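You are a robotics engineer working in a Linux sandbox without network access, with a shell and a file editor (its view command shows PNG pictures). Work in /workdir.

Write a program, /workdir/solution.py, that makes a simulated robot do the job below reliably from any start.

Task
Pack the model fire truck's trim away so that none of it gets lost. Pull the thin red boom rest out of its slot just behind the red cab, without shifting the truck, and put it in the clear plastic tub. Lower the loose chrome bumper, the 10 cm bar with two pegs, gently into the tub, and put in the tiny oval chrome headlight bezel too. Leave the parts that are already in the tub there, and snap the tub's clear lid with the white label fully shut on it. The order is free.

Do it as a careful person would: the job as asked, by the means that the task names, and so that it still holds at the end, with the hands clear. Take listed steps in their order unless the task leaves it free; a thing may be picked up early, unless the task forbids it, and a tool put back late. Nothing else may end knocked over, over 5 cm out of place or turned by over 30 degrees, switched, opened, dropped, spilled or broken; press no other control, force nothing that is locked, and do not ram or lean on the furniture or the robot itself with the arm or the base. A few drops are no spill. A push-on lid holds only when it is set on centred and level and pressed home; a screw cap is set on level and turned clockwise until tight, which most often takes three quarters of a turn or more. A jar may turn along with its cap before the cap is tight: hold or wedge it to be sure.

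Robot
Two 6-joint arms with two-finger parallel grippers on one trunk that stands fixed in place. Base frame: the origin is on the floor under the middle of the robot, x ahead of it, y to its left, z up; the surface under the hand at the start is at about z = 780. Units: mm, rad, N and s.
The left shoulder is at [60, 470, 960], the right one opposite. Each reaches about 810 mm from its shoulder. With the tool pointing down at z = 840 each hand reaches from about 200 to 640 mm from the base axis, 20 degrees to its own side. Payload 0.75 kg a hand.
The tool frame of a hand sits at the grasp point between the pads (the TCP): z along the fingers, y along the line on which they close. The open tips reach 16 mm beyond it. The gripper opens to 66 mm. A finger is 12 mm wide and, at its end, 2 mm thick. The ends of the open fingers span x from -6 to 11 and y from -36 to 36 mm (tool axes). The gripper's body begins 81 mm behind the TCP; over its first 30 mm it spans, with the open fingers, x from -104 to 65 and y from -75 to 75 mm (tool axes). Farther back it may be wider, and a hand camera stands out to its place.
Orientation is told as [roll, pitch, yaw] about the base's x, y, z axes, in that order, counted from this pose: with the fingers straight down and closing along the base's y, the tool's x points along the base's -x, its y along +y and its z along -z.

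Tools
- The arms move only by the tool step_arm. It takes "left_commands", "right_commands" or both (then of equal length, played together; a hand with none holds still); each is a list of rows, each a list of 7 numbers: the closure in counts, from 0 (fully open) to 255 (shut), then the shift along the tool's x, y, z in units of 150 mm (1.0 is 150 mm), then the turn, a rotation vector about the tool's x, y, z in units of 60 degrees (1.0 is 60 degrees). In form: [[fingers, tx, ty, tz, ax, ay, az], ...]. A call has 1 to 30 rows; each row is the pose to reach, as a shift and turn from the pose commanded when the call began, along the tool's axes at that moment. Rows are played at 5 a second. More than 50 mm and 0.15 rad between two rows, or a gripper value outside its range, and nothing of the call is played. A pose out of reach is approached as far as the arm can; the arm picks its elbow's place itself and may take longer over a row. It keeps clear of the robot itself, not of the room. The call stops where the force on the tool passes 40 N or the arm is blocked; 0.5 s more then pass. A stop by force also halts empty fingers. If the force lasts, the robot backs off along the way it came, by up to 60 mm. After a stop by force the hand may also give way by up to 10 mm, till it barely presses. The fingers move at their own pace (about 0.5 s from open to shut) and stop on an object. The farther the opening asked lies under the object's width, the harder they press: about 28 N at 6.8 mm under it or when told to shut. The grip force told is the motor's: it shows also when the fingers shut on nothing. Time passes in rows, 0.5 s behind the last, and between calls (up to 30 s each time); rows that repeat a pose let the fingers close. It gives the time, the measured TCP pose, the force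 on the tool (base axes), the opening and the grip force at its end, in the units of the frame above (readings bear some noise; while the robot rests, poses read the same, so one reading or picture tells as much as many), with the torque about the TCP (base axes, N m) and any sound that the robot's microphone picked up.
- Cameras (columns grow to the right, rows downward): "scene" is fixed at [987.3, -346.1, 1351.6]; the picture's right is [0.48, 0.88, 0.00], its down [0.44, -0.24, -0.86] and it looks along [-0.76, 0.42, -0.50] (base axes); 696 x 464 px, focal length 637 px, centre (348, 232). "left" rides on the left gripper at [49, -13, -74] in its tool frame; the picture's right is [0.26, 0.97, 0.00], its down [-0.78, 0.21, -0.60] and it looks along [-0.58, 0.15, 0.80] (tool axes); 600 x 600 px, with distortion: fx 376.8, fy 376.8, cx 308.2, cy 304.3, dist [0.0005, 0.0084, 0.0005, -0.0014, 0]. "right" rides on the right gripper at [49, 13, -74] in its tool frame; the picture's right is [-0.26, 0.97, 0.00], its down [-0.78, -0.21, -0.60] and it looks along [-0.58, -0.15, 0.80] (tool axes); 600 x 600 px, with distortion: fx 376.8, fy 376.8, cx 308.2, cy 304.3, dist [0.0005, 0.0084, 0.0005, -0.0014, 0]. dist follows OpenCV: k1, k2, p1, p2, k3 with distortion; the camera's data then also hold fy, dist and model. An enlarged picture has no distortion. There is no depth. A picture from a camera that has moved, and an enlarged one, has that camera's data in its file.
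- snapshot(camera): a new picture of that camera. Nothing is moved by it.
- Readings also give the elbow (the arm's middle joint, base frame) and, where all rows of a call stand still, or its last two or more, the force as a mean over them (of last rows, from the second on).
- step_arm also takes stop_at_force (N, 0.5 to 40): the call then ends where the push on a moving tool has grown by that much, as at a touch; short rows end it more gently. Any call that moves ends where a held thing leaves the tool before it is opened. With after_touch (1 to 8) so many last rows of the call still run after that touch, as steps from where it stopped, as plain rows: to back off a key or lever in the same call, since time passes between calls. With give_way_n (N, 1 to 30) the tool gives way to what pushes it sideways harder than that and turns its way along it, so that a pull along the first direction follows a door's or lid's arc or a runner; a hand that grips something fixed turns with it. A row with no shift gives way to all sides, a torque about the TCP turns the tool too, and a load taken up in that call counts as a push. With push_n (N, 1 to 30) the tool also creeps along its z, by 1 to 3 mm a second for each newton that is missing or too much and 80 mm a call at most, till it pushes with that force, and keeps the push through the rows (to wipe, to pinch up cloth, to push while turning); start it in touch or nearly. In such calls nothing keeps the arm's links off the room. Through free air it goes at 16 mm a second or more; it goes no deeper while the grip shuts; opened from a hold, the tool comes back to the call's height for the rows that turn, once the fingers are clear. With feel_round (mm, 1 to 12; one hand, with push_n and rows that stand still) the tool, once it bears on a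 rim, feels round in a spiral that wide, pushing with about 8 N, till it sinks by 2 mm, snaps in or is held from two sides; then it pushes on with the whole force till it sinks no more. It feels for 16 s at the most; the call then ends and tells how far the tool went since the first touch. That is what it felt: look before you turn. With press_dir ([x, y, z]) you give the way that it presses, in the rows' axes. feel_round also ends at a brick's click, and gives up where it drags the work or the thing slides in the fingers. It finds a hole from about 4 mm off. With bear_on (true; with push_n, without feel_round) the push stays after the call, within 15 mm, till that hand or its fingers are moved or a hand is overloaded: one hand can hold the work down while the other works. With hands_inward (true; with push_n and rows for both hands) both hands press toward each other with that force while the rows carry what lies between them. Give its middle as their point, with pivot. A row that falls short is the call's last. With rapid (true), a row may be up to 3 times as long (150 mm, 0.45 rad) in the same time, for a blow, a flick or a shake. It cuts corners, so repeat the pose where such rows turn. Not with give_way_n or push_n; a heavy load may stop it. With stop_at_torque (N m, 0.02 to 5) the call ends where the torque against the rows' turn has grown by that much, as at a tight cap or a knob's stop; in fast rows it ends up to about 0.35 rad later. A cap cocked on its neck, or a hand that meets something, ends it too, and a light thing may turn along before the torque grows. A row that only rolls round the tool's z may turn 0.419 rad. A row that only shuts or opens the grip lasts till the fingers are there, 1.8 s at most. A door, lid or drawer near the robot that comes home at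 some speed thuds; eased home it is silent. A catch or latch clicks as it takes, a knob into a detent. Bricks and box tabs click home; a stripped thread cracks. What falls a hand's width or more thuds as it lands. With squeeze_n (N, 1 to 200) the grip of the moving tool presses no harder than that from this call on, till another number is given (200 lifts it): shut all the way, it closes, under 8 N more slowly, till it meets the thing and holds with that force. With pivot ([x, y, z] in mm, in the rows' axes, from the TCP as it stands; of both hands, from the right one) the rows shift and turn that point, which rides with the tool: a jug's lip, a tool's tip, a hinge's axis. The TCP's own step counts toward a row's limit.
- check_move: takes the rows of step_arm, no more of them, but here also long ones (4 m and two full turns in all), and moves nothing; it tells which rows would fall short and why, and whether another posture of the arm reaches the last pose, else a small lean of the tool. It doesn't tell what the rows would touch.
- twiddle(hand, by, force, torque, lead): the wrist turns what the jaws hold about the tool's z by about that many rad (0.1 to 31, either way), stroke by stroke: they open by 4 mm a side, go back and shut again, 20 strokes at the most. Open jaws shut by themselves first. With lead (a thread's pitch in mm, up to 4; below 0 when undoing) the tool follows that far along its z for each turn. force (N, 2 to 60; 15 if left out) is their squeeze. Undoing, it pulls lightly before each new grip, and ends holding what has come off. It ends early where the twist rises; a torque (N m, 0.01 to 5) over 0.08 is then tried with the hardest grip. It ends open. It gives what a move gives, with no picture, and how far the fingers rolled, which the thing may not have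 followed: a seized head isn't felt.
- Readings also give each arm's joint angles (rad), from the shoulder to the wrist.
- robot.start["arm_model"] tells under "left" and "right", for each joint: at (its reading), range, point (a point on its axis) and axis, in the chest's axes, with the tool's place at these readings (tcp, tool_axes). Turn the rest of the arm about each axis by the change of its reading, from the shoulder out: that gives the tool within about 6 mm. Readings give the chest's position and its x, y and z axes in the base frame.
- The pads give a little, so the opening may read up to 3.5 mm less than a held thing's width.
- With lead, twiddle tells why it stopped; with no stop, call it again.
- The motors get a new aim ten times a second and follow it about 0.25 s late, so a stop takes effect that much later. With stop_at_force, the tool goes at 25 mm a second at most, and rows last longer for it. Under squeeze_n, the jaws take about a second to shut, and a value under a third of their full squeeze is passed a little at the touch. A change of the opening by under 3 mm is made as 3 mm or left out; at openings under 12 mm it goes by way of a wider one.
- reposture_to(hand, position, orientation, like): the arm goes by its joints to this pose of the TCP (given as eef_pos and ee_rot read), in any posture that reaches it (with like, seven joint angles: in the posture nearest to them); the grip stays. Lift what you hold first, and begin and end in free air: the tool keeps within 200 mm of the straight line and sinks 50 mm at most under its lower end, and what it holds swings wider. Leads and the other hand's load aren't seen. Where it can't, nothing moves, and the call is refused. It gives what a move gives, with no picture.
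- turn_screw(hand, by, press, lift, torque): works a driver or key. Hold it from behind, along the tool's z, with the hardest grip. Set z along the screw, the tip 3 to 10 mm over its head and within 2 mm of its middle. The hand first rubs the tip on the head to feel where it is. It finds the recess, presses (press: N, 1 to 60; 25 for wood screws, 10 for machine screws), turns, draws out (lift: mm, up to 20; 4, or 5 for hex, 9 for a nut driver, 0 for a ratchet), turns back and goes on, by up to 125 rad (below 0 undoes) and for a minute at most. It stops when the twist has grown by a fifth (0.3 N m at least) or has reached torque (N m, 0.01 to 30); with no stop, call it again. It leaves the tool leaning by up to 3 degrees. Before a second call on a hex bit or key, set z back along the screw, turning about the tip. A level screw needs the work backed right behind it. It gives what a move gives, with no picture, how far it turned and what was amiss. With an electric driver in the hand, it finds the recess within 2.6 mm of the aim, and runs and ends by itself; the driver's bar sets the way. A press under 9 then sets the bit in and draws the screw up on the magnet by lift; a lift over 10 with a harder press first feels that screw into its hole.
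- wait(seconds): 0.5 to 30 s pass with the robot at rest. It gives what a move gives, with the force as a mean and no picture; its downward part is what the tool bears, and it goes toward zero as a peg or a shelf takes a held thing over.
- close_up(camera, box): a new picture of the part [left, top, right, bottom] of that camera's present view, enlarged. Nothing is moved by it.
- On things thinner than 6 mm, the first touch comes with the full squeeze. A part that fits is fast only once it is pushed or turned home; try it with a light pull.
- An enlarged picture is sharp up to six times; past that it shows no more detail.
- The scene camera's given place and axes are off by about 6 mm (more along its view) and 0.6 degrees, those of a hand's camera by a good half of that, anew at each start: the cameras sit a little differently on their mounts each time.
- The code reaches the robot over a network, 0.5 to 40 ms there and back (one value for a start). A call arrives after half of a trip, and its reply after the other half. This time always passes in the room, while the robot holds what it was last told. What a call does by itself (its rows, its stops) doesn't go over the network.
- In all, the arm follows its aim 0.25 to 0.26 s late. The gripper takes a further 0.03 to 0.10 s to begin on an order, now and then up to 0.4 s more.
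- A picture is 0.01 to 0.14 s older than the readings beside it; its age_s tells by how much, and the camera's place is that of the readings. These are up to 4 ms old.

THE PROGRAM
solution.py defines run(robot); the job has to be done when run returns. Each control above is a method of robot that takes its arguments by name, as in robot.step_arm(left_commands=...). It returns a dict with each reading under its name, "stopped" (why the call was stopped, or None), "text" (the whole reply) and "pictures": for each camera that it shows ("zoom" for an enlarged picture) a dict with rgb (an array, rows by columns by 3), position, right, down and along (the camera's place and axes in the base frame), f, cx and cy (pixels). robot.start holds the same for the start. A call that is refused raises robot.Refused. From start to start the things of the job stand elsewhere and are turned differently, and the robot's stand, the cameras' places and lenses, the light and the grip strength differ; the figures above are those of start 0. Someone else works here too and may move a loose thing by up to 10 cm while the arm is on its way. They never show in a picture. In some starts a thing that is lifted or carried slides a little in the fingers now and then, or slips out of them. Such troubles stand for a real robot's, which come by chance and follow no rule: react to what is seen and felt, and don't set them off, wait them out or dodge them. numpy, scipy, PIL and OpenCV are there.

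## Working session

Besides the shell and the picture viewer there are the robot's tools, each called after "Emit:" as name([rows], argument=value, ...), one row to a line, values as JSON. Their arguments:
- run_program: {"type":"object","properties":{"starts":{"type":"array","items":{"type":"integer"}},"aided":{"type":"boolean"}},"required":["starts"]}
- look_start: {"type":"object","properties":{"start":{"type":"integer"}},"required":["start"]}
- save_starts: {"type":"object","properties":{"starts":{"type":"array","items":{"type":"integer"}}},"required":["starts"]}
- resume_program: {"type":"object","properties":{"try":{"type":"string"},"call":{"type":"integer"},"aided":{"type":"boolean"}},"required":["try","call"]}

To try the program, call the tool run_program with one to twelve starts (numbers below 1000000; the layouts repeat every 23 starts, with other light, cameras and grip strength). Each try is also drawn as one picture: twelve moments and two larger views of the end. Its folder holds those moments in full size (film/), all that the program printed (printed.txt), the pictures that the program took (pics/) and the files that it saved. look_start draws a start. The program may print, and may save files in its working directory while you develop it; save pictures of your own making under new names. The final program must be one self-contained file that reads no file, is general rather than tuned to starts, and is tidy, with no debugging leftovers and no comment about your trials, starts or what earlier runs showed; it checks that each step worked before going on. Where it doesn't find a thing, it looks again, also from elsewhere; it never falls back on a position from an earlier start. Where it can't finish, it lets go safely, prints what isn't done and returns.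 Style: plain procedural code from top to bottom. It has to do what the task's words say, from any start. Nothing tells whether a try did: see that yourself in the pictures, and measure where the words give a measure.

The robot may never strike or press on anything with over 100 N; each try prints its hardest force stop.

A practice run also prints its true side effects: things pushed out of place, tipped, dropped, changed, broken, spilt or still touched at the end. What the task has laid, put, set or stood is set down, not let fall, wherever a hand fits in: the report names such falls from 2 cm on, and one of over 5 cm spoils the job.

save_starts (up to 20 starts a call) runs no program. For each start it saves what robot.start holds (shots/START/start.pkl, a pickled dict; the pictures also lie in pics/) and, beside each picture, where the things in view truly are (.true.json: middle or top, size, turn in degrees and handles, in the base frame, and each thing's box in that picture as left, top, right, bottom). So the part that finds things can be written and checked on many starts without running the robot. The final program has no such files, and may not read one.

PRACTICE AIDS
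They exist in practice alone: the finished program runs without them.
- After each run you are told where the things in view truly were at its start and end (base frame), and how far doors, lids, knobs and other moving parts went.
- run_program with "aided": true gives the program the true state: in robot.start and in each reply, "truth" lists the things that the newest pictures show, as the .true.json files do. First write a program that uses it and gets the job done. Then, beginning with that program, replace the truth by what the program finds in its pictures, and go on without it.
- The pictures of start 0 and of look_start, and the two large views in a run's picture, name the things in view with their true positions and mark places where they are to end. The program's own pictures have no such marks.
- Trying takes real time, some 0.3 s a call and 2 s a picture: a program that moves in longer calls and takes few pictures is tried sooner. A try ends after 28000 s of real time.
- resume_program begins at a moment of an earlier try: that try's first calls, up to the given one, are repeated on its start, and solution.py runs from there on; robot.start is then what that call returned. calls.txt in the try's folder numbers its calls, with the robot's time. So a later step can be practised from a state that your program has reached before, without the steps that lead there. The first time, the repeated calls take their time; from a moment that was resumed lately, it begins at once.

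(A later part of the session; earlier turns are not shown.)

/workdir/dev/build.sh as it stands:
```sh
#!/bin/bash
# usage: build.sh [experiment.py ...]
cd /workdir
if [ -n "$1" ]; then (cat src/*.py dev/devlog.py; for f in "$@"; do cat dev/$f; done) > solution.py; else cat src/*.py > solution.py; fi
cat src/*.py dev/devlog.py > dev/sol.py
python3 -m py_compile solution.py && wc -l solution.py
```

```bash
cd /workdir; cat src/90_main.py; cat src/80_parts.py
```

```text
# ---------------------------------------------------------------- the job

def get_bearings(world):
    """Finds the tub, the lid and the truck, and learns the arms' errors. Tells whether the work can begin."""
    for sweep in SURVEYS:
        survey(world, *sweep)
        if len(world.places) == 2:
            if not calibrate(world):
                return False
            world.first_views = [renewed(view) for view in world.views]
            return find_truck(world) and inspect_tub(world)
    return False


def do_job(world, undone):
    """Packs the parts and shuts the tub, striking each step off the list when it is seen to be done.

    The lid goes on even if a part is missing, so that the others stay safe."""
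    if not get_bearings(world):
        return
    for name in ("bumper", "boom rest", "bezel"):
        if pack(world, name):
            undone.remove(name)
    if shut_tub(world):
        undone.remove("lid")


def run(robot):
    world = SimpleNamespace(robot=robot, arms={hand: new_arm(robot, hand) for hand in SHOULDER}, places={},
                            sightings=[], views=[], first_views=[], last_seen=None, truck=None, taken=None,
                            fallen=None, afar_error=None)
    undone = ["bumper", "boom rest", "bezel", "lid"]
    try:
        do_job(world, undone)
    except (robot.Refused, ValueError, cv2.error) as trouble:
        print("Stopped:", trouble)
    for arm in world.arms.values():
        put_back(world, arm)
        park(arm)
    print("Not done: " + ", ".join(undone) if undone else "The trim is in the tub and the lid is shut.")


# ---------------------------------------------------------------- packing the parts

SLOT_TILT, PLATE = 47 * DEG, 3.0
STRIP_END = 26.3                # from the bumper's middle, as the hand that holds it sees it
ROLLED_OVER = 12.0              # how much lower a part hangs when it has rolled over in the fingers


def holding(arm):
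    """Whether the load still keeps the fingers apart; once they have shut, it is given up."""
    if arm.opening < 1.0:
        arm.load = None
    return arm.load is not None


def take(arm, name, place, width, spare=4.0):
    """Shuts the fingers on a thing of about this width. Tells whether they hold it, and nothing wider."""
    set_fingers(arm, 0.0, rows=6)
    if 0.45 * width < arm.opening < width + spare:
        arm.load = load_of(name, tool_now(arm), place, arm.opening)
    return holding(arm)


def let_go(arm, opening):
    """Opens the fingers a little and draws them straight up."""
    set_fingers(arm, opening)
    arm.load = None
    now = tool_now(arm)
    move(arm, shifted(now, 12 * UP), step=4, rest=0, free=False)
    move(arm, shifted(now, max(30.0, TABLE + HOVER + 10 - apply(now, PADS)[2]) * UP), step=15)


def best_grasp(world, name, place):
    """The grasp that best suits both the picking up and the setting down in the tub; or None."""
    plans = []
    arms = arms_for(world, world.places["tub"][:3, 3])
    for (far, arm), (rank, grip) in product(enumerate(arms), enumerate(GRIPS[name])):
        for plan in sorted(grasps(world, arm, name, place, grip), key=lambda each: each.cost)[:4]:
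            plan.cost += 20 * far + 9 * min(rank, 1)
            plans.append(plan)
    best = None
    for plan in sorted(plans, key=lambda each: each.cost):
        if not best or plan.cost < best.cost:
            spot = resting_place(world, plan.arm, load_of(name, plan.tool, place, plan.grip.width))
            plan.cost += spot[0] if spot else 100
            best = plan if not best or plan.cost < best.cost else best
    return best


def grip_lying(world, name, place):
    """Grips a part that lies at about this place, after a last look. Gives the arm that holds it, or None."""
    for _ in range(4):
        plan = best_grasp(world, name, place)
        if not plan:
            return None
        view = look_from(world, plan.arm, hover_over(plan.tool))
        seen = confirm(world, view, name, place[:3, 3], (110, 110))
        if seen is None:
            return None
        arm, grip, planned = plan.arm, plan.grip, place
        turn = wrap(yaw_of(seen) - yaw_of(planned), LOOKS[name].turn)
        place = world.last_seen = flat_pose(*seen[:2, 3], yaw_of(planned) + turn)
        if np.linalg.norm(place[:2, 3] - planned[:2, 3]) < 4 and abs(turn) < 10 * DEG:
            set_fingers(arm, grip.opening)
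            tool = place @ inverse(planned) @ plan.tool
            if arrive(arm, shifted(tool, 1.5 * UP), plan.way, tries=2, short=4.0):
                nudge(arm, (fingers_off(arm, tool)[2] + grip.depth - 2) * UP, step=2)
                if take(arm, name, place, grip.width):
                    arm.load.held[1, 3] = 0.0
                    return arm
            let_go(arm, grip.opening)
    return None


def slot_grasp(slot):
    """The tool pose that pinches the boom rest's near horn, slanting in from the front with the camera on top."""
    rotation = slot[:3, :3] @ rot_y(-SLOT_TILT) @ TOOL_DOWN @ rot_z(np.pi)
    return pose(rotation, apply(slot, (-13.5, 0, HORN_TOP - 5)) - rotation @ PADS)


def see_slot(world, slot, back, up):
    """Looks along the boom rest from this far behind and above its grip. Gives the arm, and its pose or None."""
    arm = arms_for(world, slot[:3, 3])[0]
    tool = slot_grasp(slot)
    tool = shifted(tool, up * UP - back * slot[:3, 0] - arm.mount[1, 3] * tool[:3, 1])
    view = look_from(world, arm, tool)
    return arm, confirm(world, view, "boom rest in its slot", slot[:3, 3], (90, 130), np.arange(-30, 31, 5) * DEG)


def find_truck(world):
    """Notes where the boom rest stands on the truck, which is beside the cab's red roof. Tells whether it does."""
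    for sweep in (None, *SURVEYS[1:]):
        if sweep:
            survey(world, *sweep)
        score, cab = max((matches(world, view, "cab", np.r_[650, view.camera[1, 3], TABLE], (130, 300), [0.0])[0]
                          for view in world.views), key=lambda match: match[0])
        for side in (-60, 60) if score > LOOKS["cab"].sure else ():
            slot = see_slot(world, shifted(cab, (18, side, 0)), 40, 90)[1]
            if slot is not None and 35 < np.linalg.norm(slot[:2, 3] - cab[:2, 3]) < 120:
                world.truck = slot
                return True
    return False


def grip_in_slot(world):
    """Pinches the boom rest where it stands, after a last look. Gives the arm that holds it, or None."""
    for _ in range(3):
        planned = world.truck
        arm, slot = see_slot(world, planned, 35, 50)
        if slot is None:
            return None
        world.truck = slot
        if np.linalg.norm(slot[:2, 3] - planned[:2, 3]) < 4:
            set_fingers(arm, 14.0)
            tool = slot_grasp(slot)
            upright = slot @ pose(rot_x(np.pi / 2), (0, PLATE / 2, HORN_TOP - 18.2))
            way = unit(0.6 * slot[:3, 0] - 0.8 * UP)
            if arrive(arm, tool, way, tries=2) and take(arm, "boom rest", upright, PLATE):
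                return arm
            let_go(arm, 14.0)
    return None


def carrying_height(arm, tool):
    """The TCP's height at which the load, held like this, passes over the tub."""
    lowest = apply(tool @ arm.load.held, hull_of(arm.load.name))[:, 2].min()
    return TABLE + HOVER + tool[2, 3] - lowest


def lift_off_table(world, arm, hull):
    """Slowly raises the load, which these points enclose, by a little and takes it out from under the tub's rim."""
    start, tub = tool_now(arm), world.places["tub"]
    points = apply(start, np.vstack([apply(arm.load.held, hull), hand_points(arm.opening)[:4]]))
    depths = depth_inside(TUB_RIM, apply(inverse(tub), points))
    outward = np.clip(depths.max() + 18, 0, 25) if depths.min() < 0 else 0.0
    aside = outward * unit((points[depths.argmax()] - tub[:3, 3]) * (1, 1, 0))
    move(arm, shifted(start, 10 * UP), shifted(start, 12 * UP + aside), step=4, rest=0, free=False)


def lift_clear(world, arm):
    """Lifts a part off the table, or straight out of its slot and away from the truck. Tells whether it is held."""
    start = tool_now(arm)
    if start[2, 3] < TABLE + HOVER:
        lift_off_table(world, arm, hull_of(arm.load.name))
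    else:
        move(arm, shifted(start, 30 * UP), step=2.5, rest=0, free=False)
        if holding(arm):
            move(arm, shifted(start, 42 * UP), shifted(start, 42 * UP - 100 * world.truck[:3, 0]), step=12)
    return holding(arm)


def has_slid(arm):
    """Whether the load has moved in the fingers; if so, its new place is noted.

    A part that has rolled over hangs lower, by a thin edge. A slide along the bumper shows in the tan
    strip on its top: toward the camera, that ends against dark chrome."""
    if arm.opening < 0.6 * arm.load.width:
        arm.load.width, arm.load.held = arm.opening, shifted(arm.load.held, (0, 0, ROLLED_OVER))
        return True
    if arm.load.name != "bumper" or abs(arm.load.held[0, 0]) < 0.7:
        return False
    view, side = snapshot(arm), np.sign(arm.load.held[0, 0])
    along, across = np.meshgrid(np.arange(-24, 52, 0.5), np.linspace(0, 5, 5))
    points = np.stack([side * along, across, np.full(along.shape, LOOKS["bumper"].face)], -1)
    red = sample(view.rgb[..., 0].astype(np.float32), project(view, apply(tool_now(arm) @ arm.load.held, points)))
    runs = np.lib.stride_tricks.sliding_window_view(np.median(np.log(red + 20), 0), 60)
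    contrast = np.nan_to_num(runs[:, :54].min(1) - runs[:, 56:].max(1))
    slide = along[0, contrast.argmax() + 55] - STRIP_END
    if contrast.max() < 0.3 or abs(slide) < 4:
        return False
    arm.load.held = arm.load.held @ flat_pose(side * slide, 0, 0, 0)
    return True


def stow(world, arm):
    """Lifts the load, lowers it to a free spot of the tub's floor and lets go. Tells whether it got there.

    A load that this arm can't bring to the tub is to be put back nearer to it, for the other arm."""
    spot = resting_place(world, arm, arm.load)
    if not lift_clear(world, arm):
        return False
    if not spot:
        way = world.places["tub"][:3, 3] - levelled(arm.load.source)[:3, 3]
        arm.load.source = shifted(arm.load.source, unit(way) * np.clip(np.linalg.norm(way) - 190, 0, 120))
        return False
    for _ in range(5):
        make_way(world, arm)
        if spot and tub_in_place(world):
            now, tool = tool_now(arm), world.places["tub"] @ spot[1]
            height = max(carrying_height(arm, each) for each in (now, tool))
            up, over = (shifted(each, max(height - each[2, 3], 0) * UP) for each in (now, tool))
            move(arm, up, up, over, step=20, rest=2)
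            if holding(arm) and has_slid(arm):
                spot = resting_place(world, arm, arm.load)
                continue
            if holding(arm):
                arrive(arm, shifted(tool, UP), -UP, tries=1)
            if holding(arm) and abs(fingers_off(arm, tool)[2]) < 12 and tub_in_place(world):
                nudge(arm, -2.0 * UP, step=1.0)
                let_go(arm, arm.load.release)
                return True
            move(arm, over, step=12)
        if not (holding(arm) and inspect_tub(world) and holding(arm)):
            return False
        spot = resting_place(world, arm, arm.load)
    return False


def grip_where_seen(world, views, name):
    """Grips a part at one of the places where these pictures seem to show it. Gives the arm, or None."""
    for place in likely_places(world, views, name):
        arm = grip_lying(world, name, place)
        if arm:
            return arm
    return None


def stray_patch(world, view, name):
    """The pose of the largest patch of the part's colour near its last place and in front of the truck; or None."""
    grid = plan_grid(shifted(world.last_seen, 12 * UP), (120, 120), 1.0)
    shown = ndimage.binary_closing(np.nan_to_num(LOOKS[name].cue(plan_picture(view, grid), 1.0)) > 0.5, iterations=2)
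    shown &= lying_free(world, grid) & (grid[..., 0] > NEAREST)
    shown &= apply(inverse(world.truck), grid)[..., 0] < TRUCK_BOX[0, 0]
    labels, count = ndimage.label(ndimage.binary_opening(shown))
    points = max((grid[labels == k] for k in range(1, count + 1)), key=len, default=())
    if len(points) < 80:
        return None
    length = np.linalg.eigh(np.cov(points[:, :2].T))[1][:, 1]
    return flat_pose(*points[:, :2].mean(0), np.arctan2(length[1], length[0]))


def lay_flat(world, place):
    """Sweeps shut fingers across a part that has come to stand on edge or to lean on the tub, if one is seen."""
    for along, side in product(() if place is None else (0, 12, -12, 24, -24, 36, -36), (1, -1)):
        stroke = 80 * side * place[:3, 1]
        arm, tool = fingertips_for(world, apply(place, (along, -30 * side, 10)), stroke)
        fingers = np.vstack([apply(shifted(tool, share * stroke), hand_points(0.0)) for share in np.linspace(0, 1, 9)])
        if np.isfinite(strain(arm, tool)) and clearance(world, fingers) > 1:
            make_way(world, arm)
            travel(arm, shifted(tool, HOVER * UP))
            set_fingers(arm, 0.0)
            move(arm, tool, shifted(tool, stroke), shifted(tool, stroke + HOVER * UP), step=8)
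            return


def pick(world, name):
    """Grips the part: where it was last seen, else wherever a new search shows it. Gives the arm, or None."""
    arm = None
    if name == "boom rest" and world.fallen is None:
        arm = grip_in_slot(world)
        if not arm and world.last_seen is None and find_truck(world):
            arm = grip_in_slot(world)
    elif world.last_seen is None:
        arm = grip_where_seen(world, world.first_views, name)
    for turn in (0, 70, -70, 0):
        if not arm and world.last_seen is not None:
            place = world.last_seen[:3, 3]
            view = look_down(world, arms_for(world, place)[0], place, 340, turn * DEG)
            arm = view and grip_where_seen(world, [view], name)
            if view and not arm and name == "bumper":
                arm = grip_where_seen(world, [view], "bumper on its front")
            if view and turn and not arm and name != "bezel" and world.fallen is None:
                lay_flat(world, stray_patch(world, view, name))
    for sweep in SURVEYS:
        if not arm and world.fallen is None:
            survey(world, *sweep)
            arm = grip_where_seen(world, world.views, name)
    return arm


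def pack(world, name):
    """Puts one part into the tub. Tells whether it was set down and is then seen there.

    A part that slips out of the fingers is picked up again, also from inside the tub."""
    before, world.last_seen, world.fallen = world.taken, None, None
    area = sum(cv2.contourArea(shape.astype(np.float32)) for shape in LOOKS[name].shapes)
    for _ in range(6):
        arm = pick(world, name)
        if not arm:
            break
        stowed = stow(world, arm)
        slipped = not (stowed or holding(arm))
        if slipped:
            print(f"The {name} slipped out of the fingers.")
        world.last_seen = levelled(tool_now(arm))
        put_back(world, arm)
        world.fallen = None
        if inspect_tub(world):
            new = world.taken & ~ndimage.binary_dilation(before, iterations=3)
            if new.sum() > 50 and (stowed or world.taken.sum() - before.sum() > 0.8 * area):
                if not slipped:
                    return True
                print(f"The {name} fell into the tub.")
                world.fallen, world.taken = ndimage.distance_transform_edt(~new) < 7, before
    world.fallen = None
    inspect_tub(world)
    return False


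def put_back(world, arm):
    """Sets a load that is still in the hand down where it came from, or, if that was the truck, on the table."""
    if holding(arm):
        tool = arm.load.source @ inverse(arm.load.held)
        if tilt_of(arm.load.source) > 45 * DEG:
            tool[:2, 3] = 400, SHOULDER[arm.hand][1]
            tool = shifted(tool, (TABLE - apply(tool @ arm.load.held, hull_of(arm.load.name))[:, 2].min()) * UP)
        make_way(world, arm)
        travel(arm, shifted(tool, RUN_UP * UP), max(tool[2, 3] + RUN_UP, tool_now(arm)[2, 3]), step=20)
        arrive(arm, tool, -UP, tries=1)
        world.last_seen = levelled(tool)
        let_go(arm, arm.load.release)
```

```bash
cd /workdir; cat dev/trace.py; cat dev/devlog.py; cat dev/digest.py
```

```text
# ---- tracing (development only)
import functools
SPY=[None]; WORLD=[None]; DEPTH=[0]
def brief(x):
    if isinstance(x,np.ndarray):
        if x.shape==(4,4): return '<%.1f %.1f %.1f y%.1f t%.1f>'%(*x[:3,3],yaw_of(x)/DEG,min(tilt_of(x),np.pi-tilt_of(x))/DEG)
        return str(np.round(x,1)) if x.size<8 else 'arr'
    if isinstance(x,SimpleNamespace): return getattr(x,'hand',None) or ('view' if hasattr(x,'rgb') else '%s c%.1f w%.0f %s %s'%(x.arm.hand,x.cost,x.grip.width,brief(x.tool),brief(x.way)) if hasattr(x,'way') else '' if hasattr(x,'places') else 'fit%s %.2f'%(np.round(x.support,2),x.in_view) if hasattr(x,'support') else 'ns')
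    if isinstance(x,(tuple,list)): return '('+' '.join(brief(y) for y in x[:4])+')'
    if isinstance(x,(float,np.floating)): return '%.2f'%x
    return str(x)
def out(*a): LINES.append('%4d %5.0fs '%(SPY[0].n,SPY[0].t)+' '*DEPTH[0]+' '.join(str(x) for x in a))
LINES=[]
def traced(name,after=None,args=True):
    f=globals()[name]
    def g(*a,**k):
        if a and hasattr(a[0],'places'): WORLD[0]=a[0]
        old=TAG[0]; TAG[0]=name if name in TAGGED else old; DEPTH[0]+=1
        try: r=f(*a,**k)
        finally: DEPTH[0]-=1; TAG[0]=old
        out(name,' '.join(brief(x) for x in a) if args else '','->',brief(r),after(r,*a) if after else '')
        return r
    globals()[name]=g
TAGGED={'survey','calibrate','find_ring','inspect_tub','grip_lying','grip_in_slot','find_truck','stow','grip_lid','set_lid_on','lid_on_tub','pick'}
def tip(arm): return 'tip %s open %.1f F %s'%(np.round(apply(tool_now(arm),PADS),1),arm.opening,np.round(arm.force))
for n in('survey','calibrate','find_ring','find_truck','likely_places','confirm','match_closely','best_grasp','grip_lying','grip_in_slot','stow','pick','pack','best_pinch','grip_lid','set_lid_on','lid_on_tub','press_lid','centre_lid','snap_shut','tub_in_place','stray_patch','lay_flat','carry_lid','tub_off_from_afar','shut_tub','lift_clear'): traced(n)
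traced('refit_ring',lambda r,w,v,n:brief(w.places[n]))
traced('inspect_tub',lambda r,w:(brief(w.afar_error),int(w.taken.sum()) if w.taken is not None else '',keep('taken',taken=w.taken,tub=w.places['tub'])))
traced('take',lambda r,a,*x:tip(a)); traced('let_go',lambda r,a,*x:tip(a))
traced('arrive',lambda r,a,g,*x:'off %s F %s'%(np.round(fingers_off(a,g),1),np.round(a.force)))
traced('has_slid',lambda r,a:tip(a))
traced('bear_down',lambda r,a,*x:tip(a))
traced('see_lid',lambda r,*x:brief(inverse(WORLD[0].places['tub'])@r) if r is not None else '')
_from_afar=from_afar
def from_afar(*a):
    v=_from_afar(*a); keep('afar',rgb=v.rgb,plain={k:x for k,x in vars(v).items() if k not in('shade','rgb')},tub=WORLD[0].places['tub'],mark=WORLD[0].afar_error); return v
_fit_tub=fit_tub
def fit_tub(view,guess,slack=LOOSE,reach=8.0):
    r=_fit_tub(view,guess,slack,reach)
    if slack is FIXED and r.support.min()<0.7: out('tub there?',brief(r))
    return r
WATCH=('chrome bumper','headlight bezel','boom rest','parts tub','tub lid','model fire truck')
class Spy2:
    def __init__(s,r): s.r=r; s.start=r.start; s.Refused=r.Refused; TRUTH.update(truth_of(r.start)); s.n=0; s.t=0; SPY[0]=s
    def __getattr__(s,k):
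        f=getattr(s.r,k)
        def g(**kw):
            x=f(**kw); s.n+=1
            if isinstance(x,dict):
                s.t=x.get('time_s',s.t)
                for n,t in truth_of(x).items():
                    o=TRUTH.get(n)
                    if n in WATCH and k!='step_arm' and o and (np.abs(np.subtract(o['centre'],t['centre'])).max()>1.5 or abs(o['yaw']-t['yaw'])>2): out('   TRUTH',n,t['centre'],t['yaw'],t['tilt']); TRUTH[n]=t
                    elif not o: TRUTH[n]=t
                if k=='step_arm':
                    extra=[l for l in x['text'].split('\n') if any(w in l.lower() for w in('sound','reach','click','thud','short','slid','heard'))]
                    if x['stopped'] or extra: out('   !! stopped',x['stopped'],extra)
            return x
        return g
_run=run
def run(robot):
    try: _run(Spy2(robot))
    finally:
        open('trace.txt','w').write('\n'.join(LINES)+'\n')
        if WORLD[0]: keep('state',**state(WORLD[0]))
        dump(); print('\n'.join(l[:150] for l in LINES if '!!' in l)[-600:])


import pickle,time
np.set_printoptions(precision=1,suppress=True,linewidth=200)
LOG=[]
def keep(tag,**kw): LOG.append(dict(tag=tag,**kw))
def keep_view(tag,v,**kw):
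    keep(tag,view={k:x for k,x in vars(v).items() if k not in('arm','shade')},hand=v.arm.hand,mount=v.arm.mount.copy(),errors=v.arm.errors.copy(),**kw)
def dump(): pickle.dump(LOG,open('log.pkl','wb'))
def truth_of(reply):
    return {t['name']:t for t in reply.get('truth',[])}
def truth_pose(t,z=TABLE,quarter=np.pi/2): return flat_pose(t['centre'][0],t['centre'][1],t['yaw']*DEG+quarter,z)
def err6(a,b): return difference(a,b)*np.r_[[1/DEG]*3,1,1,1]
def xyy(f): return np.r_[f[:3,3],yaw_of(f)/DEG]
TAG=['']; TRUTH={}
_view_of=view_of
def view_of(arm,picture):
    v=_view_of(arm,picture); keep_view(TAG[0],v,n=len(LOG)); return v
class Spy:
    def __init__(s,r): s.r=r; s.start=r.start; s.Refused=r.Refused; TRUTH.update(truth_of(r.start)); s.n=0
    def __getattr__(s,k):
        f=getattr(s.r,k)
        def g(**kw):
            x=f(**kw); s.n+=1
            if isinstance(x,dict):
                TRUTH.update(truth_of(x))
                if k=='step_arm':
                    extra=[l for l in x['text'].split('\n') if any(w in l.lower() for w in('sound','reach','click','thud','short','slid','heard'))]
                    if x['stopped'] or extra: print('   [call',s.n,'stopped',x['stopped'],extra,']')
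            return x
        return g
def new_world(robot): return SimpleNamespace(robot=robot,arms={h:new_arm(robot,h) for h in SHOULDER},places={},sightings=[])
def state(w):
    return dict(places=w.places,arms={h:{k:v for k,v in vars(a).items() if k not in('robot','reply')} for h,a in w.arms.items()},truth=dict(TRUTH))
def save_state(w,name='state.pkl'): pickle.dump(state(w),open(name,'wb'))
def restore(robot,path):
    w=new_world(robot); s=pickle.load(open(path,'rb')); w.places=s['places']
    for k,v in s['truth'].items(): TRUTH.setdefault(k,v)
    for h,a in w.arms.items(): vars(a).update(s['arms'][h])
    return w
def scene_zoom(robot,P,half):
    p=robot.start['pictures'].get('scene') or SCENE[0]
    d=np.array(P)-p['position']; z=d@np.array(p['along']); u=p['cx']+p['f']*(d@np.array(p['right']))/z; v=p['cy']+p['f']*(d@np.array(p['down']))/z
    s=half*p['f']/z; u=np.clip(u,s*1.5,696-s*1.5); v=np.clip(v,s,464-s)
    keep('scene',rgb=robot.close_up(camera='scene',box=[int(u-s*1.5),int(v-s),int(u+s*1.5),int(v+s)])['pictures']['zoom']['rgb'])
SCENE=[dict(position=np.array([987.3,-346.1,1351.6]),right=[0.48,0.88,0],down=[.44,-.24,-.86],along=[-.76,.42,-.5],f=637,cx=348,cy=232)]
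def show(*names):
    for n in names: t=TRUTH.get(n); print('     truth',n,t and (t['centre'],t['yaw'],t['tilt'],t['foot_top_z']))
def rd(arm,s=''): print(s,'tip',apply(tool_now(arm),PADS),'F',arm.force,'open',arm.opening,'grip',arm.reply[arm.hand+'_grasp_force'])
def resume_world(robot,path):
    S=[e for e in pickle.load(open(f'/workdir/runs/{path}/log.pkl','rb')) if e['tag']=='state'][-1]
    w=new_world(robot); w.places=dict(S['places']); w.last_seen={}; w.views=[]; w.truck=flat_pose(638,53+S['truth']['boom rest']['centre'][1]*0,0); w.taken=None
    for k,v in S['truth'].items(): TRUTH.setdefault(k,v)
    for h,a in w.arms.items():
        s=S['arms'][h]; a.errors,a.mount,a.mount_known=s['errors'],s['mount'],True
        a.grip=255*(1-a.opening/66) if a.opening>20 else 255.0
    return w
_take_readings=take_readings
def take_readings(arm,reply):
    _take_readings(arm,reply); arm.force=np.array(reply[arm.hand+"_wrist_force"],float); arm.reply=reply
import sys,glob,re
for d in sorted(sum((glob.glob(f'/workdir/runs/{a}*/trace.txt') for a in sys.argv[1:]),[]),key=lambda p:(p.split('/')[-2][:3],int(p.split('start')[1].split('/')[0]))):
    L=open(d).read().split('\n'); o=[]
    g=lambda pat:[m.groups() if len(m.groups())>1 else m.group(1) for l in L for m in [re.search(pat,l)] if m]
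    sc=[n[:2]+n[-1]+s[1:] for n,s in g(r'match_closely view ([a-z ]+?) <.*-> \((-?[\d.]+)')]
    print(d.split('/')[-2],'cal@',g(r'^ *(\d+) .*calibrate'),' '.join(sc))
    print('   take',' '.join(f'{a[0]}{n[:2]}:{w}'+('' if r=='True' else '!') for a,n,r,w in g(r' take (\w+) ([a-z ]+?) <.*-> (\w+) .*open ([\d.]+)')),
      '| afar',''.join('-' if a=='None' else '+' for a in g(r'tub_off_from_afar +-> (\S+)')),'|',''.join(x[0] for x in g(r'tub_in_place.*-> (\w+)')),'insp',''.join(a[0] for a in g(r'inspect_tub  -> (\w+)')))
    ev=[]
    for l in L:
        m=re.search(r'lid_on_tub .*-> (.*)',l)
        if m: ev.append(re.sub(r'\s+',' ',m.group(1)).strip())
        if 'centre_lid' in l: ev.append('NUDGE')
        m=re.search(r'bear_down \w+ \[.*?\] (\d+) ->',l)
        if m: f=m.group(1)
        if 'press_lid' in l: ev.append('P'+f+l.split('-> ')[1][0])
        if 'left the tool' in l: ev.append('SLIP@'+l.split()[0])
        if 'DROPPED' in l: ev.append('DROP@'+l.split()[0])
        if 'force on the tool' in l and '!!' in l: ev.append('FSTOP@'+l.split()[0])
        if 'out of reach' in l: ev.append('REACH@'+l.split()[0])
        if 'set_lid_on' in l: ev.append('SET'+l.split('-> ')[1][0])
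        if re.search(r' survey ',l) and int(l.split()[0])>30: ev.append('SURVEY@'+l.split()[0])
        if re.search(r'arrive .*-> False',l): ev.append('arr!'+l.split()[0])
        if re.search(r'(pack|stow) .*-> False',l): ev.append(l.split()[2]+'!'+l.split()[0])
    print('   ',' '.join(ev))
```

```bash
cd /workdir; dev/build.sh trace.py
```

```text
1959 solution.py
```

Emit:
run_program(starts=[5000], aided=true)

```text
start 5000: the program ran to its end; ended at 1203 s after 649 calls; force stops 0; side effects: none; picture: runs/067_start5000/film.png
truly, at the start (base frame, mm): boom rest middle [638.0, 53.0, 854.0], turned -89.0 degrees; parts tub middle [370.0, 44.0, 805.0], turned -105.0 degrees; chrome bumper middle [302.0, 252.0, 792.0], turned 27.0 degrees; headlight bezel middle [244.0, 168.0, 782.0], turned -113.0 degrees; roof beacon middle [392.0, 59.0, 786.0], turned -109.0 degrees; model extinguisher middle [335.0, 71.0, 785.0], turned -109.0 degrees; model extinguisher middle [328.0, 50.0, 785.0], turned -99.0 degrees; roof beacon middle [381.0, 28.0, 786.0], turned -109.0 degrees; truck cab middle [637.0, 128.0, 841.0], turned -89.0 degrees; tub lid middle [380.0, -150.0, 783.0], turned -90.0 degrees; front left wheel middle [595.0, 104.0, 804.0], turned to -0.0 degrees (shut 0.0, open 360.0); magnifier head middle [652.0, 268.0, 1254.0], turned to -0.0 degrees (shut -15.0, open 60.0); model fire truck middle [640.0, -49.0, 824.0], turned -89.0 degrees; rear left wheel middle [608.0, -175.0, 804.0], turned to -0.0 degrees (shut 0.0, open 360.0); mirror head middle [752.0, 130.0, 785.0], turned -90.0 degrees; mirror head middle [774.0, 158.0, 785.0], turned -90.0 degrees
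truly, at the end (base frame, mm): boom rest middle [651.0, 42.0, 854.0], turned -87.0 degrees; parts tub middle [372.0, -5.0, 805.0], turned -106.0 degrees; chrome bumper middle [415.0, -13.0, 794.0], turned -165.0 degrees; headlight bezel middle [348.0, -31.0, 783.0], turned 74.0 degrees; wax tin middle [555.0, -480.0, 787.0], turned -90.0 degrees; cement brush middle [545.0, -661.0, 783.0], turned -92.0 degrees; dusting brush middle [507.0, -684.0, 785.0], turned -89.0 degrees; wide paint brush middle [580.0, -662.0, 784.0], turned -86.0 degrees; fine paint brush middle [612.0, -661.0, 783.0], turned -89.0 degrees; mixing cup middle [670.0, -570.0, 801.0], turned -90.0 degrees; magnifier head middle [652.0, 268.0, 1254.0], turned to -0.0 degrees (shut -15.0, open 60.0)
truly, parts that move: front left wheel turns from 0 (shut) to 360 (open) degrees: -0 at the start, -1.6 to 9.7 on the way, 5.2 at the end; magnifier head turns from -15 (shut) to 60 (open) degrees: -0 at the start, -0 to -0 on the way, -0 at the end; rear left wheel turns from 0 (shut) to 360 (open) degrees: -0 at the start, -0 to 5.5 on the way, 5.5 at the end; clothes peg leg turns from 0 (shut) to 14 (open) degrees: -0 at the start, -0 to -0 on the way, -0 at the end; clothes peg leg turns from 0 (shut) to 14 (open) degrees: -0 at the start, -0 to -0 on the way, -0 at the end; clothes peg leg turns from 0 (shut) to 14 (open) degrees: -0 at the start, -0 to -0 on the way, -0 at the end; clothes peg leg turns from 0 (shut) to 14 (open) degrees: -0 at the start, -0 to -0 on the way, -0 at the end; front right wheel turns from 0 (shut) to 360 (open) degrees: -0 at the start, -0 to -0 on the way, -0 at the end
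Not done: boom rest
 642  1185s        !! stopped None ['heard: snap']
```

```bash
cd /workdir; cp solution_066.py solution.py; head -130 runs/067_start5000/trace.txt | cut -c1-210
```

```text
  14    20s survey  0.00 370.00 -> None 
  62   134s calibrate  -> True 
  68   177s   match_closely  view boom rest in its slot <642.0 50.0 780.0 y0.0 t0.0> -> (0.89 <643.0 49.4 780.0 y0.0 t0.0>) 
  68   177s  confirm  view boom rest in its slot [630.  54. 780.] (90 130) arr -> <643.0 49.4 780.0 y0.0 t0.0> 
  68   177s find_truck  -> True 
  71   185s   refit_ring  view tub -> True <372.6 41.1 779.7 y164.2 t0.0>
  71   185s  find_ring  left tub -> view 
  76   194s  tub there? fit[0.6 1. ] 0.89
  77   194s  tub_off_from_afar  -> [ 6.5 -1.   0.3] 
  77   194s inspect_tub  -> True ('[ 6.5 -1.   0.3]', 950, None)
  77   194s   likely_places  (view view view view) bumper -> (<294.0 245.1 780.0 y-66.5 t0.0>) 
  77   194s    best_grasp  bumper <294.0 245.1 780.0 y-66.5 t0.0> -> left c3.9 w15 <295.2 242.3 797.0 y113.5 t0.0> [ 0.6 -0.3 -0.8] 
  80   203s     match_closely  view bumper <293.5 247.6 780.0 y-66.5 t0.0> -> (0.54 <295.2 245.7 780.0 y-62.9 t0.0>) 
  80   203s    confirm  view bumper [294.  245.1 780. ] (110 110) -> <295.2 245.7 780.0 y-62.9 t0.0> 
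  86   212s    arrive left <296.6 243.0 798.5 y117.1 t0.0> [ 0.6 -0.3 -0.8] -> True off [-0.6  0.4 -1.1] F [-9. 10.  7.]
  88   215s    take left bumper <295.2 245.7 780.0 y-62.9 t0.0> 14.60 -> True tip [298.3 243.4 783.6] open 14.3 F [-6.  7. 16.]
  88   215s   grip_lying  bumper <294.0 245.1 780.0 y-66.5 t0.0> -> left 
  88   215s  pick  bumper -> left 
  89   217s   lift_clear  left -> True 
  90   217s        TRUTH chrome bumper [306.0, 250.0, 806.0] 27.0 1
  90   217s    tub_off_from_afar  -> [ 6.5 -1.   0.3] 
  90   217s   tub_in_place  -> True 
  94   228s       TRUTH chrome bumper [409.0, 37.0, 857.0] -166.0 2
  94   228s   has_slid left -> False tip [419.9  39.2 853.3] open 14.1 F [-17.  20.  -2.]
  99   234s   arrive left <419.4 43.0 801.9 y-75.8 t0.0> [-0. -0. -1.] -> False off [-1.4  3.5 -9. ] F [-0.  0. 16.]
 100   234s        TRUTH chrome bumper [410.0, 35.0, 793.0] -165.0 0
 100   234s    tub_off_from_afar  -> [ 6.5 -1.   0.3] 
 100   234s   tub_in_place  -> True 
 104   241s   let_go left 21.30 -> None tip [420.8  35.4 852.8] open 21.1 F [-0.  1. -9.]
 104   241s  stow  left -> True 
 108   250s    refit_ring  view tub -> True <372.6 40.9 779.6 y164.2 t0.0>
 108   250s   find_ring  left tub -> view 
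 113   259s   tub there? fit[0.6 1. ] 0.89
 114   259s   tub_off_from_afar  -> [ 6.6 -0.7  0.4] 
 114   259s  inspect_tub  -> True ('[ 6.6 -0.7  0.4]', 3511, None)
 114   259s pack  bumper -> True 
 119   270s     match_closely  view boom rest in its slot <642.0 49.4 780.0 y0.0 t0.0> -> (0.88 <642.7 49.4 780.0 y0.0 t0.0>) 
 119   270s    confirm  view boom rest in its slot [643.   49.4 780. ] (90 130) arr -> <642.7 49.4 780.0 y0.0 t0.0> 
 130   286s    arrive left <615.4 49.4 871.7 y0.0 t47.0> [ 0.6  0.  -0.8] -> False off [-0.9  0.1 -5.6] F [-19.  18.   6.]
 133   290s    let_go left 14.00 -> None tip [630.1  49.  894.3] open 13.4 F [ -1.   1. -10.]
 136   294s       TRUTH boom rest [639.0, 51.0, 854.0] -89.0 0
 136   294s       TRUTH model fire truck [640.0, -52.0, 824.0] -89.0 0
 137   294s     match_closely  view boom rest in its slot <642.7 46.4 780.0 y0.0 t0.0> -> (0.89 <643.4 46.6 780.0 y0.0 t0.0>) 
 137   294s    confirm  view boom rest in its slot [642.7  49.4 780. ] (90 130) arr -> <643.4 46.6 780.0 y0.0 t0.0> 
 148   310s    arrive left <616.1 46.6 871.7 y0.0 t47.0> [ 0.6  0.  -0.8] -> False off [-1.5  1.1 -5.6] F [-20.  20.   4.]
 151   314s    let_go left 14.00 -> None tip [630.1  48.2 890.1] open 14.1 F [-1.  1. -9.]
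 155   318s     match_closely  view boom rest in its slot <643.4 46.6 780.0 y0.0 t0.0> -> (0.88 <643.1 46.5 780.0 y0.0 t0.0>) 
 155   318s    confirm  view boom rest in its slot [643.4  46.6 780. ] (90 130) arr -> <643.1 46.5 780.0 y0.0 t0.0> 
 166   334s    arrive left <615.8 46.5 871.7 y0.0 t47.0> [ 0.6  0.  -0.8] -> False off [ 0.7  1.4 -5.6] F [-5.  5.  5.]
 169   339s    let_go left 14.00 -> None tip [628.9  45.8 891.8] open 13.6 F [ 1.  2. -9.]
 169   339s   grip_in_slot  -> None 
 173   343s     match_closely  view boom rest in its slot <643.0 47.0 780.0 y0.0 t0.0> -> (0.91 <643.5 47.2 780.0 y0.0 t0.0>) 
 173   343s    confirm  view boom rest in its slot [630.  54. 780.] (90 130) arr -> <643.5 47.2 780.0 y0.0 t0.0> 
 173   343s   find_truck  -> True 
 176   345s     match_closely  view boom rest in its slot <643.5 47.2 780.0 y0.0 t0.0> -> (0.89 <643.4 46.6 780.0 y0.0 t0.0>) 
 176   345s    confirm  view boom rest in its slot [643.5  47.2 780. ] (90 130) arr -> <643.4 46.6 780.0 y0.0 t0.0> 
 187   361s    arrive left <616.2 46.6 871.7 y0.0 t47.0> [ 0.6  0.  -0.8] -> False off [-0.7  0.5 -5.8] F [-14.  14.   6.]
 190   365s    let_go left 14.00 -> None tip [631.   48.2 888.9] open 13.6 F [ 2. -2. -9.]
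 194   369s     match_closely  view boom rest in its slot <643.4 47.6 780.0 y0.0 t0.0> -> (0.88 <643.4 47.3 780.0 y0.0 t0.0>) 
 194   369s    confirm  view boom rest in its slot [643.4  46.6 780. ] (90 130) arr -> <643.4 47.3 780.0 y0.0 t0.0> 
 205   385s    arrive left <616.1 47.3 871.7 y0.0 t47.0> [ 0.6  0.  -0.8] -> False off [-0.3  1.  -5.4] F [-20.  20.   6.]
 208   390s    let_go left 14.00 -> None tip [630.6  46.2 894.1] open 14.1 F [ 6. -5. -7.]
 212   394s     match_closely  view boom rest in its slot <642.4 47.3 780.0 y0.0 t0.0> -> (0.89 <643.1 47.0 780.0 y0.0 t0.0>) 
 212   394s    confirm  view boom rest in its slot [643.4  47.3 780. ] (90 130) arr -> <643.1 47.0 780.0 y0.0 t0.0> 
 223   410s    arrive left <615.8 47.0 871.7 y0.0 t47.0> [ 0.6  0.  -0.8] -> False off [ -1.3   4.7 -12.5] F [ 1. -3. 11.]
 226   414s    let_go left 14.00 -> None tip [631.   44.1 896.7] open 14.3 F [ 6. -5. -7.]
 226   414s   grip_in_slot  -> None 
 230   426s       TRUTH boom rest [651.0, 42.0, 854.0] -87.0 0
 232   428s       TRUTH model fire truck [640.0, -61.0, 824.0] -89.0 0
 241   441s   survey  0.00 370.00 -> None 
 241   441s   likely_places  (view view view view) boom rest -> () 
 255   465s   survey  0.70 430.00 -> None 
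 255   465s   likely_places  (view view view view) boom rest -> () 
 269   489s   survey  -0.70 320.00 -> None 
 269   489s   likely_places  (view view view view) boom rest -> () 
 269   489s  pick  boom rest -> None 
 272   497s    refit_ring  view tub -> True <372.7 41.0 779.7 y164.2 t0.0>
 272   497s   find_ring  left tub -> view 
 277   506s   tub there? fit[0.6 1. ] 0.89
 278   506s   tub_off_from_afar  -> [ 6.5 -0.8  0.3] 
 278   506s  inspect_tub  -> True ('[ 6.5 -0.8  0.3]', 3474, None)
 278   506s pack  boom rest -> False 
 278   506s   likely_places  (view view view view) bezel -> (<247.0 166.0 780.0 y60.0 t0.0> <279.0 287.4 780.0 y30.0 t0.0> <550.0 -408.2 780.0 y0.0 t0.0>) 
 278   506s    best_grasp  bezel <247.0 166.0 780.0 y60.0 t0.0> -> left c0.8 w8 <245.5 163.4 796.0 y60.0 t0.0> [ 0.5 -0.4 -0.8] 
 282   515s     match_closely  view bezel <245.0 165.0 780.0 y60.0 t0.0> -> (0.76 <244.7 165.2 780.0 y70.0 t0.0>) 
 282   515s    confirm  view bezel [247. 166. 780.] (110 110) -> <244.7 165.2 780.0 y70.0 t0.0> 
 282   515s    best_grasp  bezel <244.7 165.2 780.0 y70.0 t0.0> -> left c0.7 w8 <243.7 162.4 796.0 y70.0 t0.0> [ 0.5 -0.4 -0.8] 
 285   517s     match_closely  view bezel <244.7 165.2 780.0 y60.0 t0.0> -> (0.75 <245.2 165.2 780.0 y70.0 t0.0>) 
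 285   517s    confirm  view bezel [244.7 165.2 780. ] (110 110) -> <245.2 165.2 780.0 y70.0 t0.0> 
 291   525s    arrive left <244.2 162.4 797.5 y70.0 t0.0> [ 0.5 -0.4 -0.8] -> True off [ 0.3 -1.  -2.7] F [-12.  19.  14.]
 293   529s    take left bezel <245.2 165.2 780.0 y70.0 t0.0> 7.50 -> True tip [248.7 162.5 784.5] open 6.8 F [-8. 16. 20.]
 293   529s   grip_lying  bezel <247.0 166.0 780.0 y60.0 t0.0> -> left 
 293   529s  pick  bezel -> left 
 294   531s   lift_clear  left -> True 
 295   531s        TRUTH headlight bezel [250.0, 164.0, 797.0] -109.0 0
 295   531s    tub_off_from_afar  -> [ 6.4 -0.8  0.3] 
 295   531s   tub_in_place  -> True 
 298   542s   has_slid left -> False tip [349.9  16.  851.1] open 6.6 F [-9. 16.  0.]
 303   548s   arrive left <349.0 19.6 802.1 y-105.8 t0.0> [-0. -0. -1.] -> True off [ 0.3 -0.9 -1.8] F [-11.  16.   7.]
 304   548s        TRUTH headlight bezel [347.0, 19.0, 784.0] 74.0 1
 304   548s    tub_off_from_afar  -> [ 6.5 -0.8  0.3] 
 304   548s   tub_in_place  -> True 
 308   556s   let_go left 13.80 -> None tip [348.1  16.2 850.1] open 13.6 F [ 1. -2. -8.]
 308   556s  stow  left -> True 
 311   562s    refit_ring  view tub -> True <372.6 40.8 779.6 y164.2 t0.0>
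 311   562s   find_ring  left tub -> view 
 316   571s   tub there? fit[0.6 1. ] 0.89
 317   571s   tub_off_from_afar  -> [ 6.7 -0.8  0.4] 
 317   571s  inspect_tub  -> True ('[ 6.7 -0.8  0.4]', 3661, None)
 317   571s pack  bezel -> True 
 320   578s   refit_ring  view lid -> True <380.1 -152.7 780.7 y-0.6 t0.2>
 320   578s  find_ring  right lid -> view 
 320   578s   best_pinch  -> (right <3.0 -61.5 18.0 y180.0 t0.0>) 
 328   590s   arrive right <382.9 -214.9 798.2 y179.5 t0.2> -> True off [-0.1 -0.6  1. ] F [-10.  -8.   5.]
 329   592s   take right lid <380.6 -153.3 780.4 y-0.5 t0.2> 7.60 -> True tip [ 381.2 -212.9  781.2] open 7.7 F [-11. -10.   2.]
 329   592s  grip_lid  -> right 
 332   599s   carry_lid  right -> True 
 334   603s      TRUTH tub lid [377.0, 46.0, 856.0] -106.0 1
 334   603s   see_lid view <376.9 39.7 851.9 y-16.0 t0.6> -> <379.6 41.7 852.4 y-16.3 t0.5> <-6.4 -2.7 72.8 y179.5 t0.5>
 334   603s   refit_ring  view tub -> True <373.1 39.6 780.3 y164.2 t0.0>
 339   610s   arrive right <358.4 -20.9 846.5 y164.3 t0.3> -> True off [ 0.8  0.2 -0.8] F [-12. -21.   0.]
 340   610s      TRUTH tub lid [370.0, 43.0, 833.0] -105.0 0
 340   610s   see_lid view <372.2 39.5 831.0 y-15.7 t0.2> -> <371.8 38.6 829.5 y-15.8 t0.3> <0.9 1.3 49.2 y-179.9 t0.3>
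 344   616s   let_go right 14.70 -> None tip [353.8 -19.  854.5] open 14.7 F [-2. -4. -9.]
 344   616s  set_lid_on  right -> True 
 348   626s       TRUTH tub lid [370.0, 44.0, 829.0] -105.0 0
 348   626s    see_lid view <371.8 38.6 829.5 y-15.8 t0.3> -> <370.9 40.2 825.7 y-15.8 t0.2> <2.3 0.1 45.4 y-179.9 t0.2>
 348   626s   lid_on_tub  -> [1.1 1.4 1.4 1.7] 
 356   643s    arrive left <372.6 37.8 845.2 y125.9 t0.0> -> False off [ 0.1 -0.1 -4. ] F [-12.  16.   6.]
 357   646s   press_lid  -> False 
```

```bash
cd /workdir; cat src/50_calib.py src/25_hand.py
```

```text
# ---------------------------------------------------------------- finding the tub and the lid

FIT = {"tub": fit_tub, "lid": fit_lid}


def seek_ring(view, name, plane, half=(150, 150), slack=LOOSE):
    """The fit of the tub or the lid round this frame's origin and about in its plane, or None."""
    guesses = ring_candidates(view, TUB_RIM if name == "tub" else LID_CREST, plane, half)
    if name == "lid":
        guesses += [guess @ HALF_TURN for guess in guesses]
    best = max((FIT[name](view, guess, slack) for guess in guesses), key=lambda fit: fit.support.min())
    if best.support.min() > 0.3:
        best = max(best, FIT[name](view, best.pose, slack, 4.0), key=lambda fit: fit.support.min())
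    return best if best.support.min() > 0.5 and best.in_view > 0.4 else None


def levelled(frame, z=TABLE):
    return flat_pose(frame[0, 3], frame[1, 3], yaw_of(frame), z)


def turned_like(frame, last):
    """The tub and the lid look alike from both ends: of their two poses, the one nearer to the last."""
    return frame if frame[:3, 0] @ last[:3, 0] > 0 else frame @ HALF_TURN


# ---------------------------------------------------------------- calibration
# The joints read a few degrees off. The tub and the lid lie level on the table and look the
# same from everywhere, which gives those errors away.

# For each arm: six joint offsets, the shoulder's shift and the camera's turn about the fingertips.
ERROR_SPREAD = np.r_[np.array([1.0, 1.0, 1.0, 3.0, 2.0, 3.0]) * DEG, 2.0, 2.0, 2.0, [0.35 * DEG] * 3]


def sighting_of(view, name, fit):
    """The tub's or the lid's pose in the tool frame as one picture shows it, and the weight that it deserves."""
    model = np.diag([0.25 * DEG, 0.25 * DEG, 0.15 * DEG, 0.6, 0.6, 0.5]) ** 2
    spread = model + np.linalg.inv(fit.information + 1e-3 * np.eye(6))
    return SimpleNamespace(view=view, hand=view.arm.hand, name=name, support=fit.support.min(),
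                           seen=view.arm.mount @ inverse(view.camera) @ fit.pose,
                           weight=np.linalg.cholesky(np.linalg.inv(spread)).T)


def camera_turn(errors):
    turn = rot_of(errors[9:])
    return pose(turn, PADS - turn @ PADS)


def solve_errors(sightings, spells):
    """Fits both arms' errors and one resting place for each spell; spells[i] names that of sighting i."""
    names = sorted(set(spells))

    def errors_in(values):
        return {"left": values[:12] * ERROR_SPREAD, "right": values[12:24] * ERROR_SPREAD}

    def placed(errors):
        turns = {hand: camera_turn(errors[hand]) for hand in errors}
        return [true_tool(SimpleNamespace(hand=s.hand, errors=errors[s.hand][:9]), s.view.q) @ turns[s.hand] @ s.seen
                for s in sightings]

    def misfit(values):
        places = dict(zip(names, values[24:].reshape(-1, 3)))
        rows = []
        for s, spell, frame in zip(sightings, spells, placed(errors_in(values))):
            x, y, yaw = places[spell]
            turned = (-frame[1, 2], frame[0, 2], wrap(yaw_of(frame) - yaw, np.pi))
            rows.append(s.weight @ np.r_[turned, frame[:3, 3] - (x, y, TABLE)])
        return np.r_[np.ravel(rows), values[:24]]

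    firsts = [placed(errors_in(np.zeros(24)))[spells.index(name)] for name in names]
    values = np.r_[np.zeros(24), np.ravel([(f[0, 3], f[1, 3], yaw_of(f)) for f in firsts])]
    for loss, scale in (("soft_l1", 4.0), ("cauchy", 2.5)):
        result = least_squares(misfit, values, loss=loss, f_scale=scale, x_scale="jac", max_nfev=15, ftol=1e-3)
        values = result.x
    return SimpleNamespace(errors=errors_in(values), cost=result.cost,
                           places=[flat_pose(*values[24:].reshape(-1, 3)[names.index(spell)]) for spell in spells],
                           agrees=np.linalg.norm(result.fun[:-24].reshape(-1, 6), axis=1) < 5.0)


def fit_errors(sightings):
    """The best account of the sightings, allowing that a thing was moved between two of them."""
    best = solve_errors(sightings, [(s.name, 0) for s in sightings])
    for name in ("tub", "lid"):
        own = [i for i, s in enumerate(sightings) if s.name == name]
        if np.sum(~best.agrees[own]) > 1:
            for cut in own[1:]:
                spells = [(s.name, int(s.name == name and i >= cut)) for i, s in enumerate(sightings)]
                other = solve_errors(sightings, spells)
                other.cost += 8.0
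                best = min(best, other, key=lambda account: account.cost)
    return best


def settle_errors(world):
    """Gives the arms the errors that their sightings tell, fitting each picture anew with them."""
    for last in (False, True):
        account = fit_errors(world.sightings)
        for hand, arm in world.arms.items():
            arm.errors, arm.mount = account.errors[hand][:9], camera_turn(account.errors[hand]) @ arm.mount
        for i, (s, place) in enumerate(zip(world.sightings, account.places)):
            s.seen = camera_turn(account.errors[s.hand]) @ s.seen
            again = None if last else FIT[s.name](renewed(s.view), place, reach=4.0)
            if again and again.support.min() > s.support:
                world.sightings[i] = sighting_of(s.view, s.name, again)
            world.places[s.name] = levelled(true_tool(s.view.arm, s.view.q) @ world.sightings[i].seen)
    hands = [s.hand for s, agrees in zip(world.sightings, account.agrees) if agrees]
    return account.agrees.mean() > 0.7 and all(hands.count(hand) >= 4 for hand in world.arms)


def note_rings(world, view, centre, half):
    """Notes the tub and the lid where this picture shows them."""
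    for name in FIT:
        fit = seek_ring(view, name, flat_pose(*centre[:2], 0), half)
        if fit:
            world.places[name] = levelled(turned_like(fit.pose, world.places.get(name, fit.pose)))
            if view.arm.mount_known and fit.in_view > 0.6:
                world.sightings.append(sighting_of(view, name, fit))


def make_way(world, arm):
    other = world.arms[OTHER[arm.hand]]
    if abs(tool_now(other)[1, 3] - SHOULDER[other.hand][1]) > 60:
        park(other)


def look_from(world, arm, tool):
    """Clears the other hand away, goes to this pose and takes a picture past the open fingers."""
    make_way(world, arm)
    travel(arm, tool)
    if arm.opening < FULL_OPENING - 2:
        set_fingers(arm, FULL_OPENING)
    return snapshot(arm)


def survey(world, yaw=0.0, x=370.0):
    """Pictures of the whole table top in front of the robot."""
    views = []
    for hand, side in (("left", 1), ("right", -1)):
        for y in (360, 200, 40):
            target = np.array([x, side * y, TABLE])
            tool = viewpoint(world.arms[hand], target, 340, yaw, 10 * DEG)
            if tool is not None and not world.arms[hand].load:
                views.append(look_from(world, world.arms[hand], tool))
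                note_rings(world, views[-1], target, (190, 260))
    world.views = views


def calibrate(world):
    """Looks at the tub and the lid from all round with both hands. Tells whether the arms' errors are known."""
    for first_turn in (0, 30, -30):
        for arm in world.arms.values():
            for turn, slant, distance in ((-110, 10, 240), (-50, 42, 270), (0, 5, 240), (50, 42, 270), (110, 10, 240)):
                nearest = min(world.places, key=lambda name: abs(world.places[name][1, 3] - SHOULDER[arm.hand][1]))
                target = world.places[nearest if slant > 20 or turn == 0 else "tub"][:3, 3]
                yaw = bearing(arm, target) + (first_turn + turn) * DEG
                tool = viewpoint(arm, target + 15 * UP, distance, yaw, slant * DEG)
                if tool is not None:
                    note_rings(world, look_from(world, arm, tool), target, (210, 260))
        if world.sightings and settle_errors(world):
            return True
    return False


# ---------------------------------------------------------------- where the hand truly is

# Corners that enclose a finger, from its tip back to its root (tool frame, y from its inner face).
FINGER_HULL = np.array([(x, y, z) for z, xs, thick in ((16.4, (-2.2, 8.2), 1.8), (-30, (-12.5, 19.5), 17.5),
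                                                       (-55, (-24, 29), 27)) for x in xs for y in (0, thick)], float)

BODY = np.array([(x, y, z) for x in np.linspace(-104, 65, 8) for y in np.linspace(-75, 75, 7) for z in (-81, -111)])


def hand_points(opening):
    """Points on the outside of the fingers and of the gripper's body (tool frame)."""
    tip, middle, root = FINGER_HULL.reshape(3, 4, 3)
    rings = ([tip + share * (middle - tip) for share in np.linspace(0, 1, 13)]
             + [middle + share * (root - middle) for share in (0.25, 0.5, 0.75, 1.0)])
    finger = np.vstack(rings) + (0, opening / 2, 0)
    return np.vstack([finger, finger * (1, -1, 1), BODY])


def finger_edges(hand, opening):
    """Points and tangents of the fingers' outline as the hand's camera sees it (tool frame)."""
    points, tangents = [], []
    for side, far_x, top in ((1, -5.8, (16.4, 13.6)), (-1, -9.2, (16.6, 12.3))):
        side *= 1 if hand == "right" else -1
        outer, inner, far = (8.0, 1.6, 16.2), (8.0, 0, 16.2), (-2.0, 0, 16.2)
        for start, end, count in (((*top, -20), outer, 14), (inner, far, 6), (far, (far_x, 0, -20), 14)):
            start, end = ((np.array(p) + (0, opening / 2, 0)) * (1, side, 1) for p in (start, end))
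            points.append(start + np.linspace(0.15, 0.85, count)[:, None] * (end - start))
            tangents.append(np.tile(-side * unit(end - start), (count, 1)))
    return np.vstack(points), np.vstack(tangents)


def calibrate_mount(view):
    """Finds how the camera sits on the hand from the open fingers' outline. Tells whether it did."""
    arm = view.arm
    image = np.minimum(view.rgb.max(2), 150).astype(np.float32) / 100
    points, tangents = finger_edges(arm.hand, view.opening)
    nominal = nominal_mount(arm.hand)
    mount, spread = nominal, np.array([0.3 * DEG] * 3 + [3.0] * 3)
    for reach in (34, 20, 10, 5, 3):
        pixels, normals = across_line(view, view.camera @ inverse(mount), points, tangents)
        found, strength, _ = find_across(image, pixels, normals, reach, 1)
        good = strength > 0.08

        def misfit(trial):
            return ((to_pixels(view, apply(inverse(trial), points)) - found) * normals).sum(1)[good]

        mount, _ = settle_pose(mount, misfit, lambda trial: difference(trial, nominal) / spread, reach / 6)
    if np.sum(np.abs(misfit(mount)) < 1.0) < 0.75 * len(points):
        return False
    arm.mount = mount
    view.camera, view.shade = true_tool(arm, view.q) @ mount, None
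    return True
```

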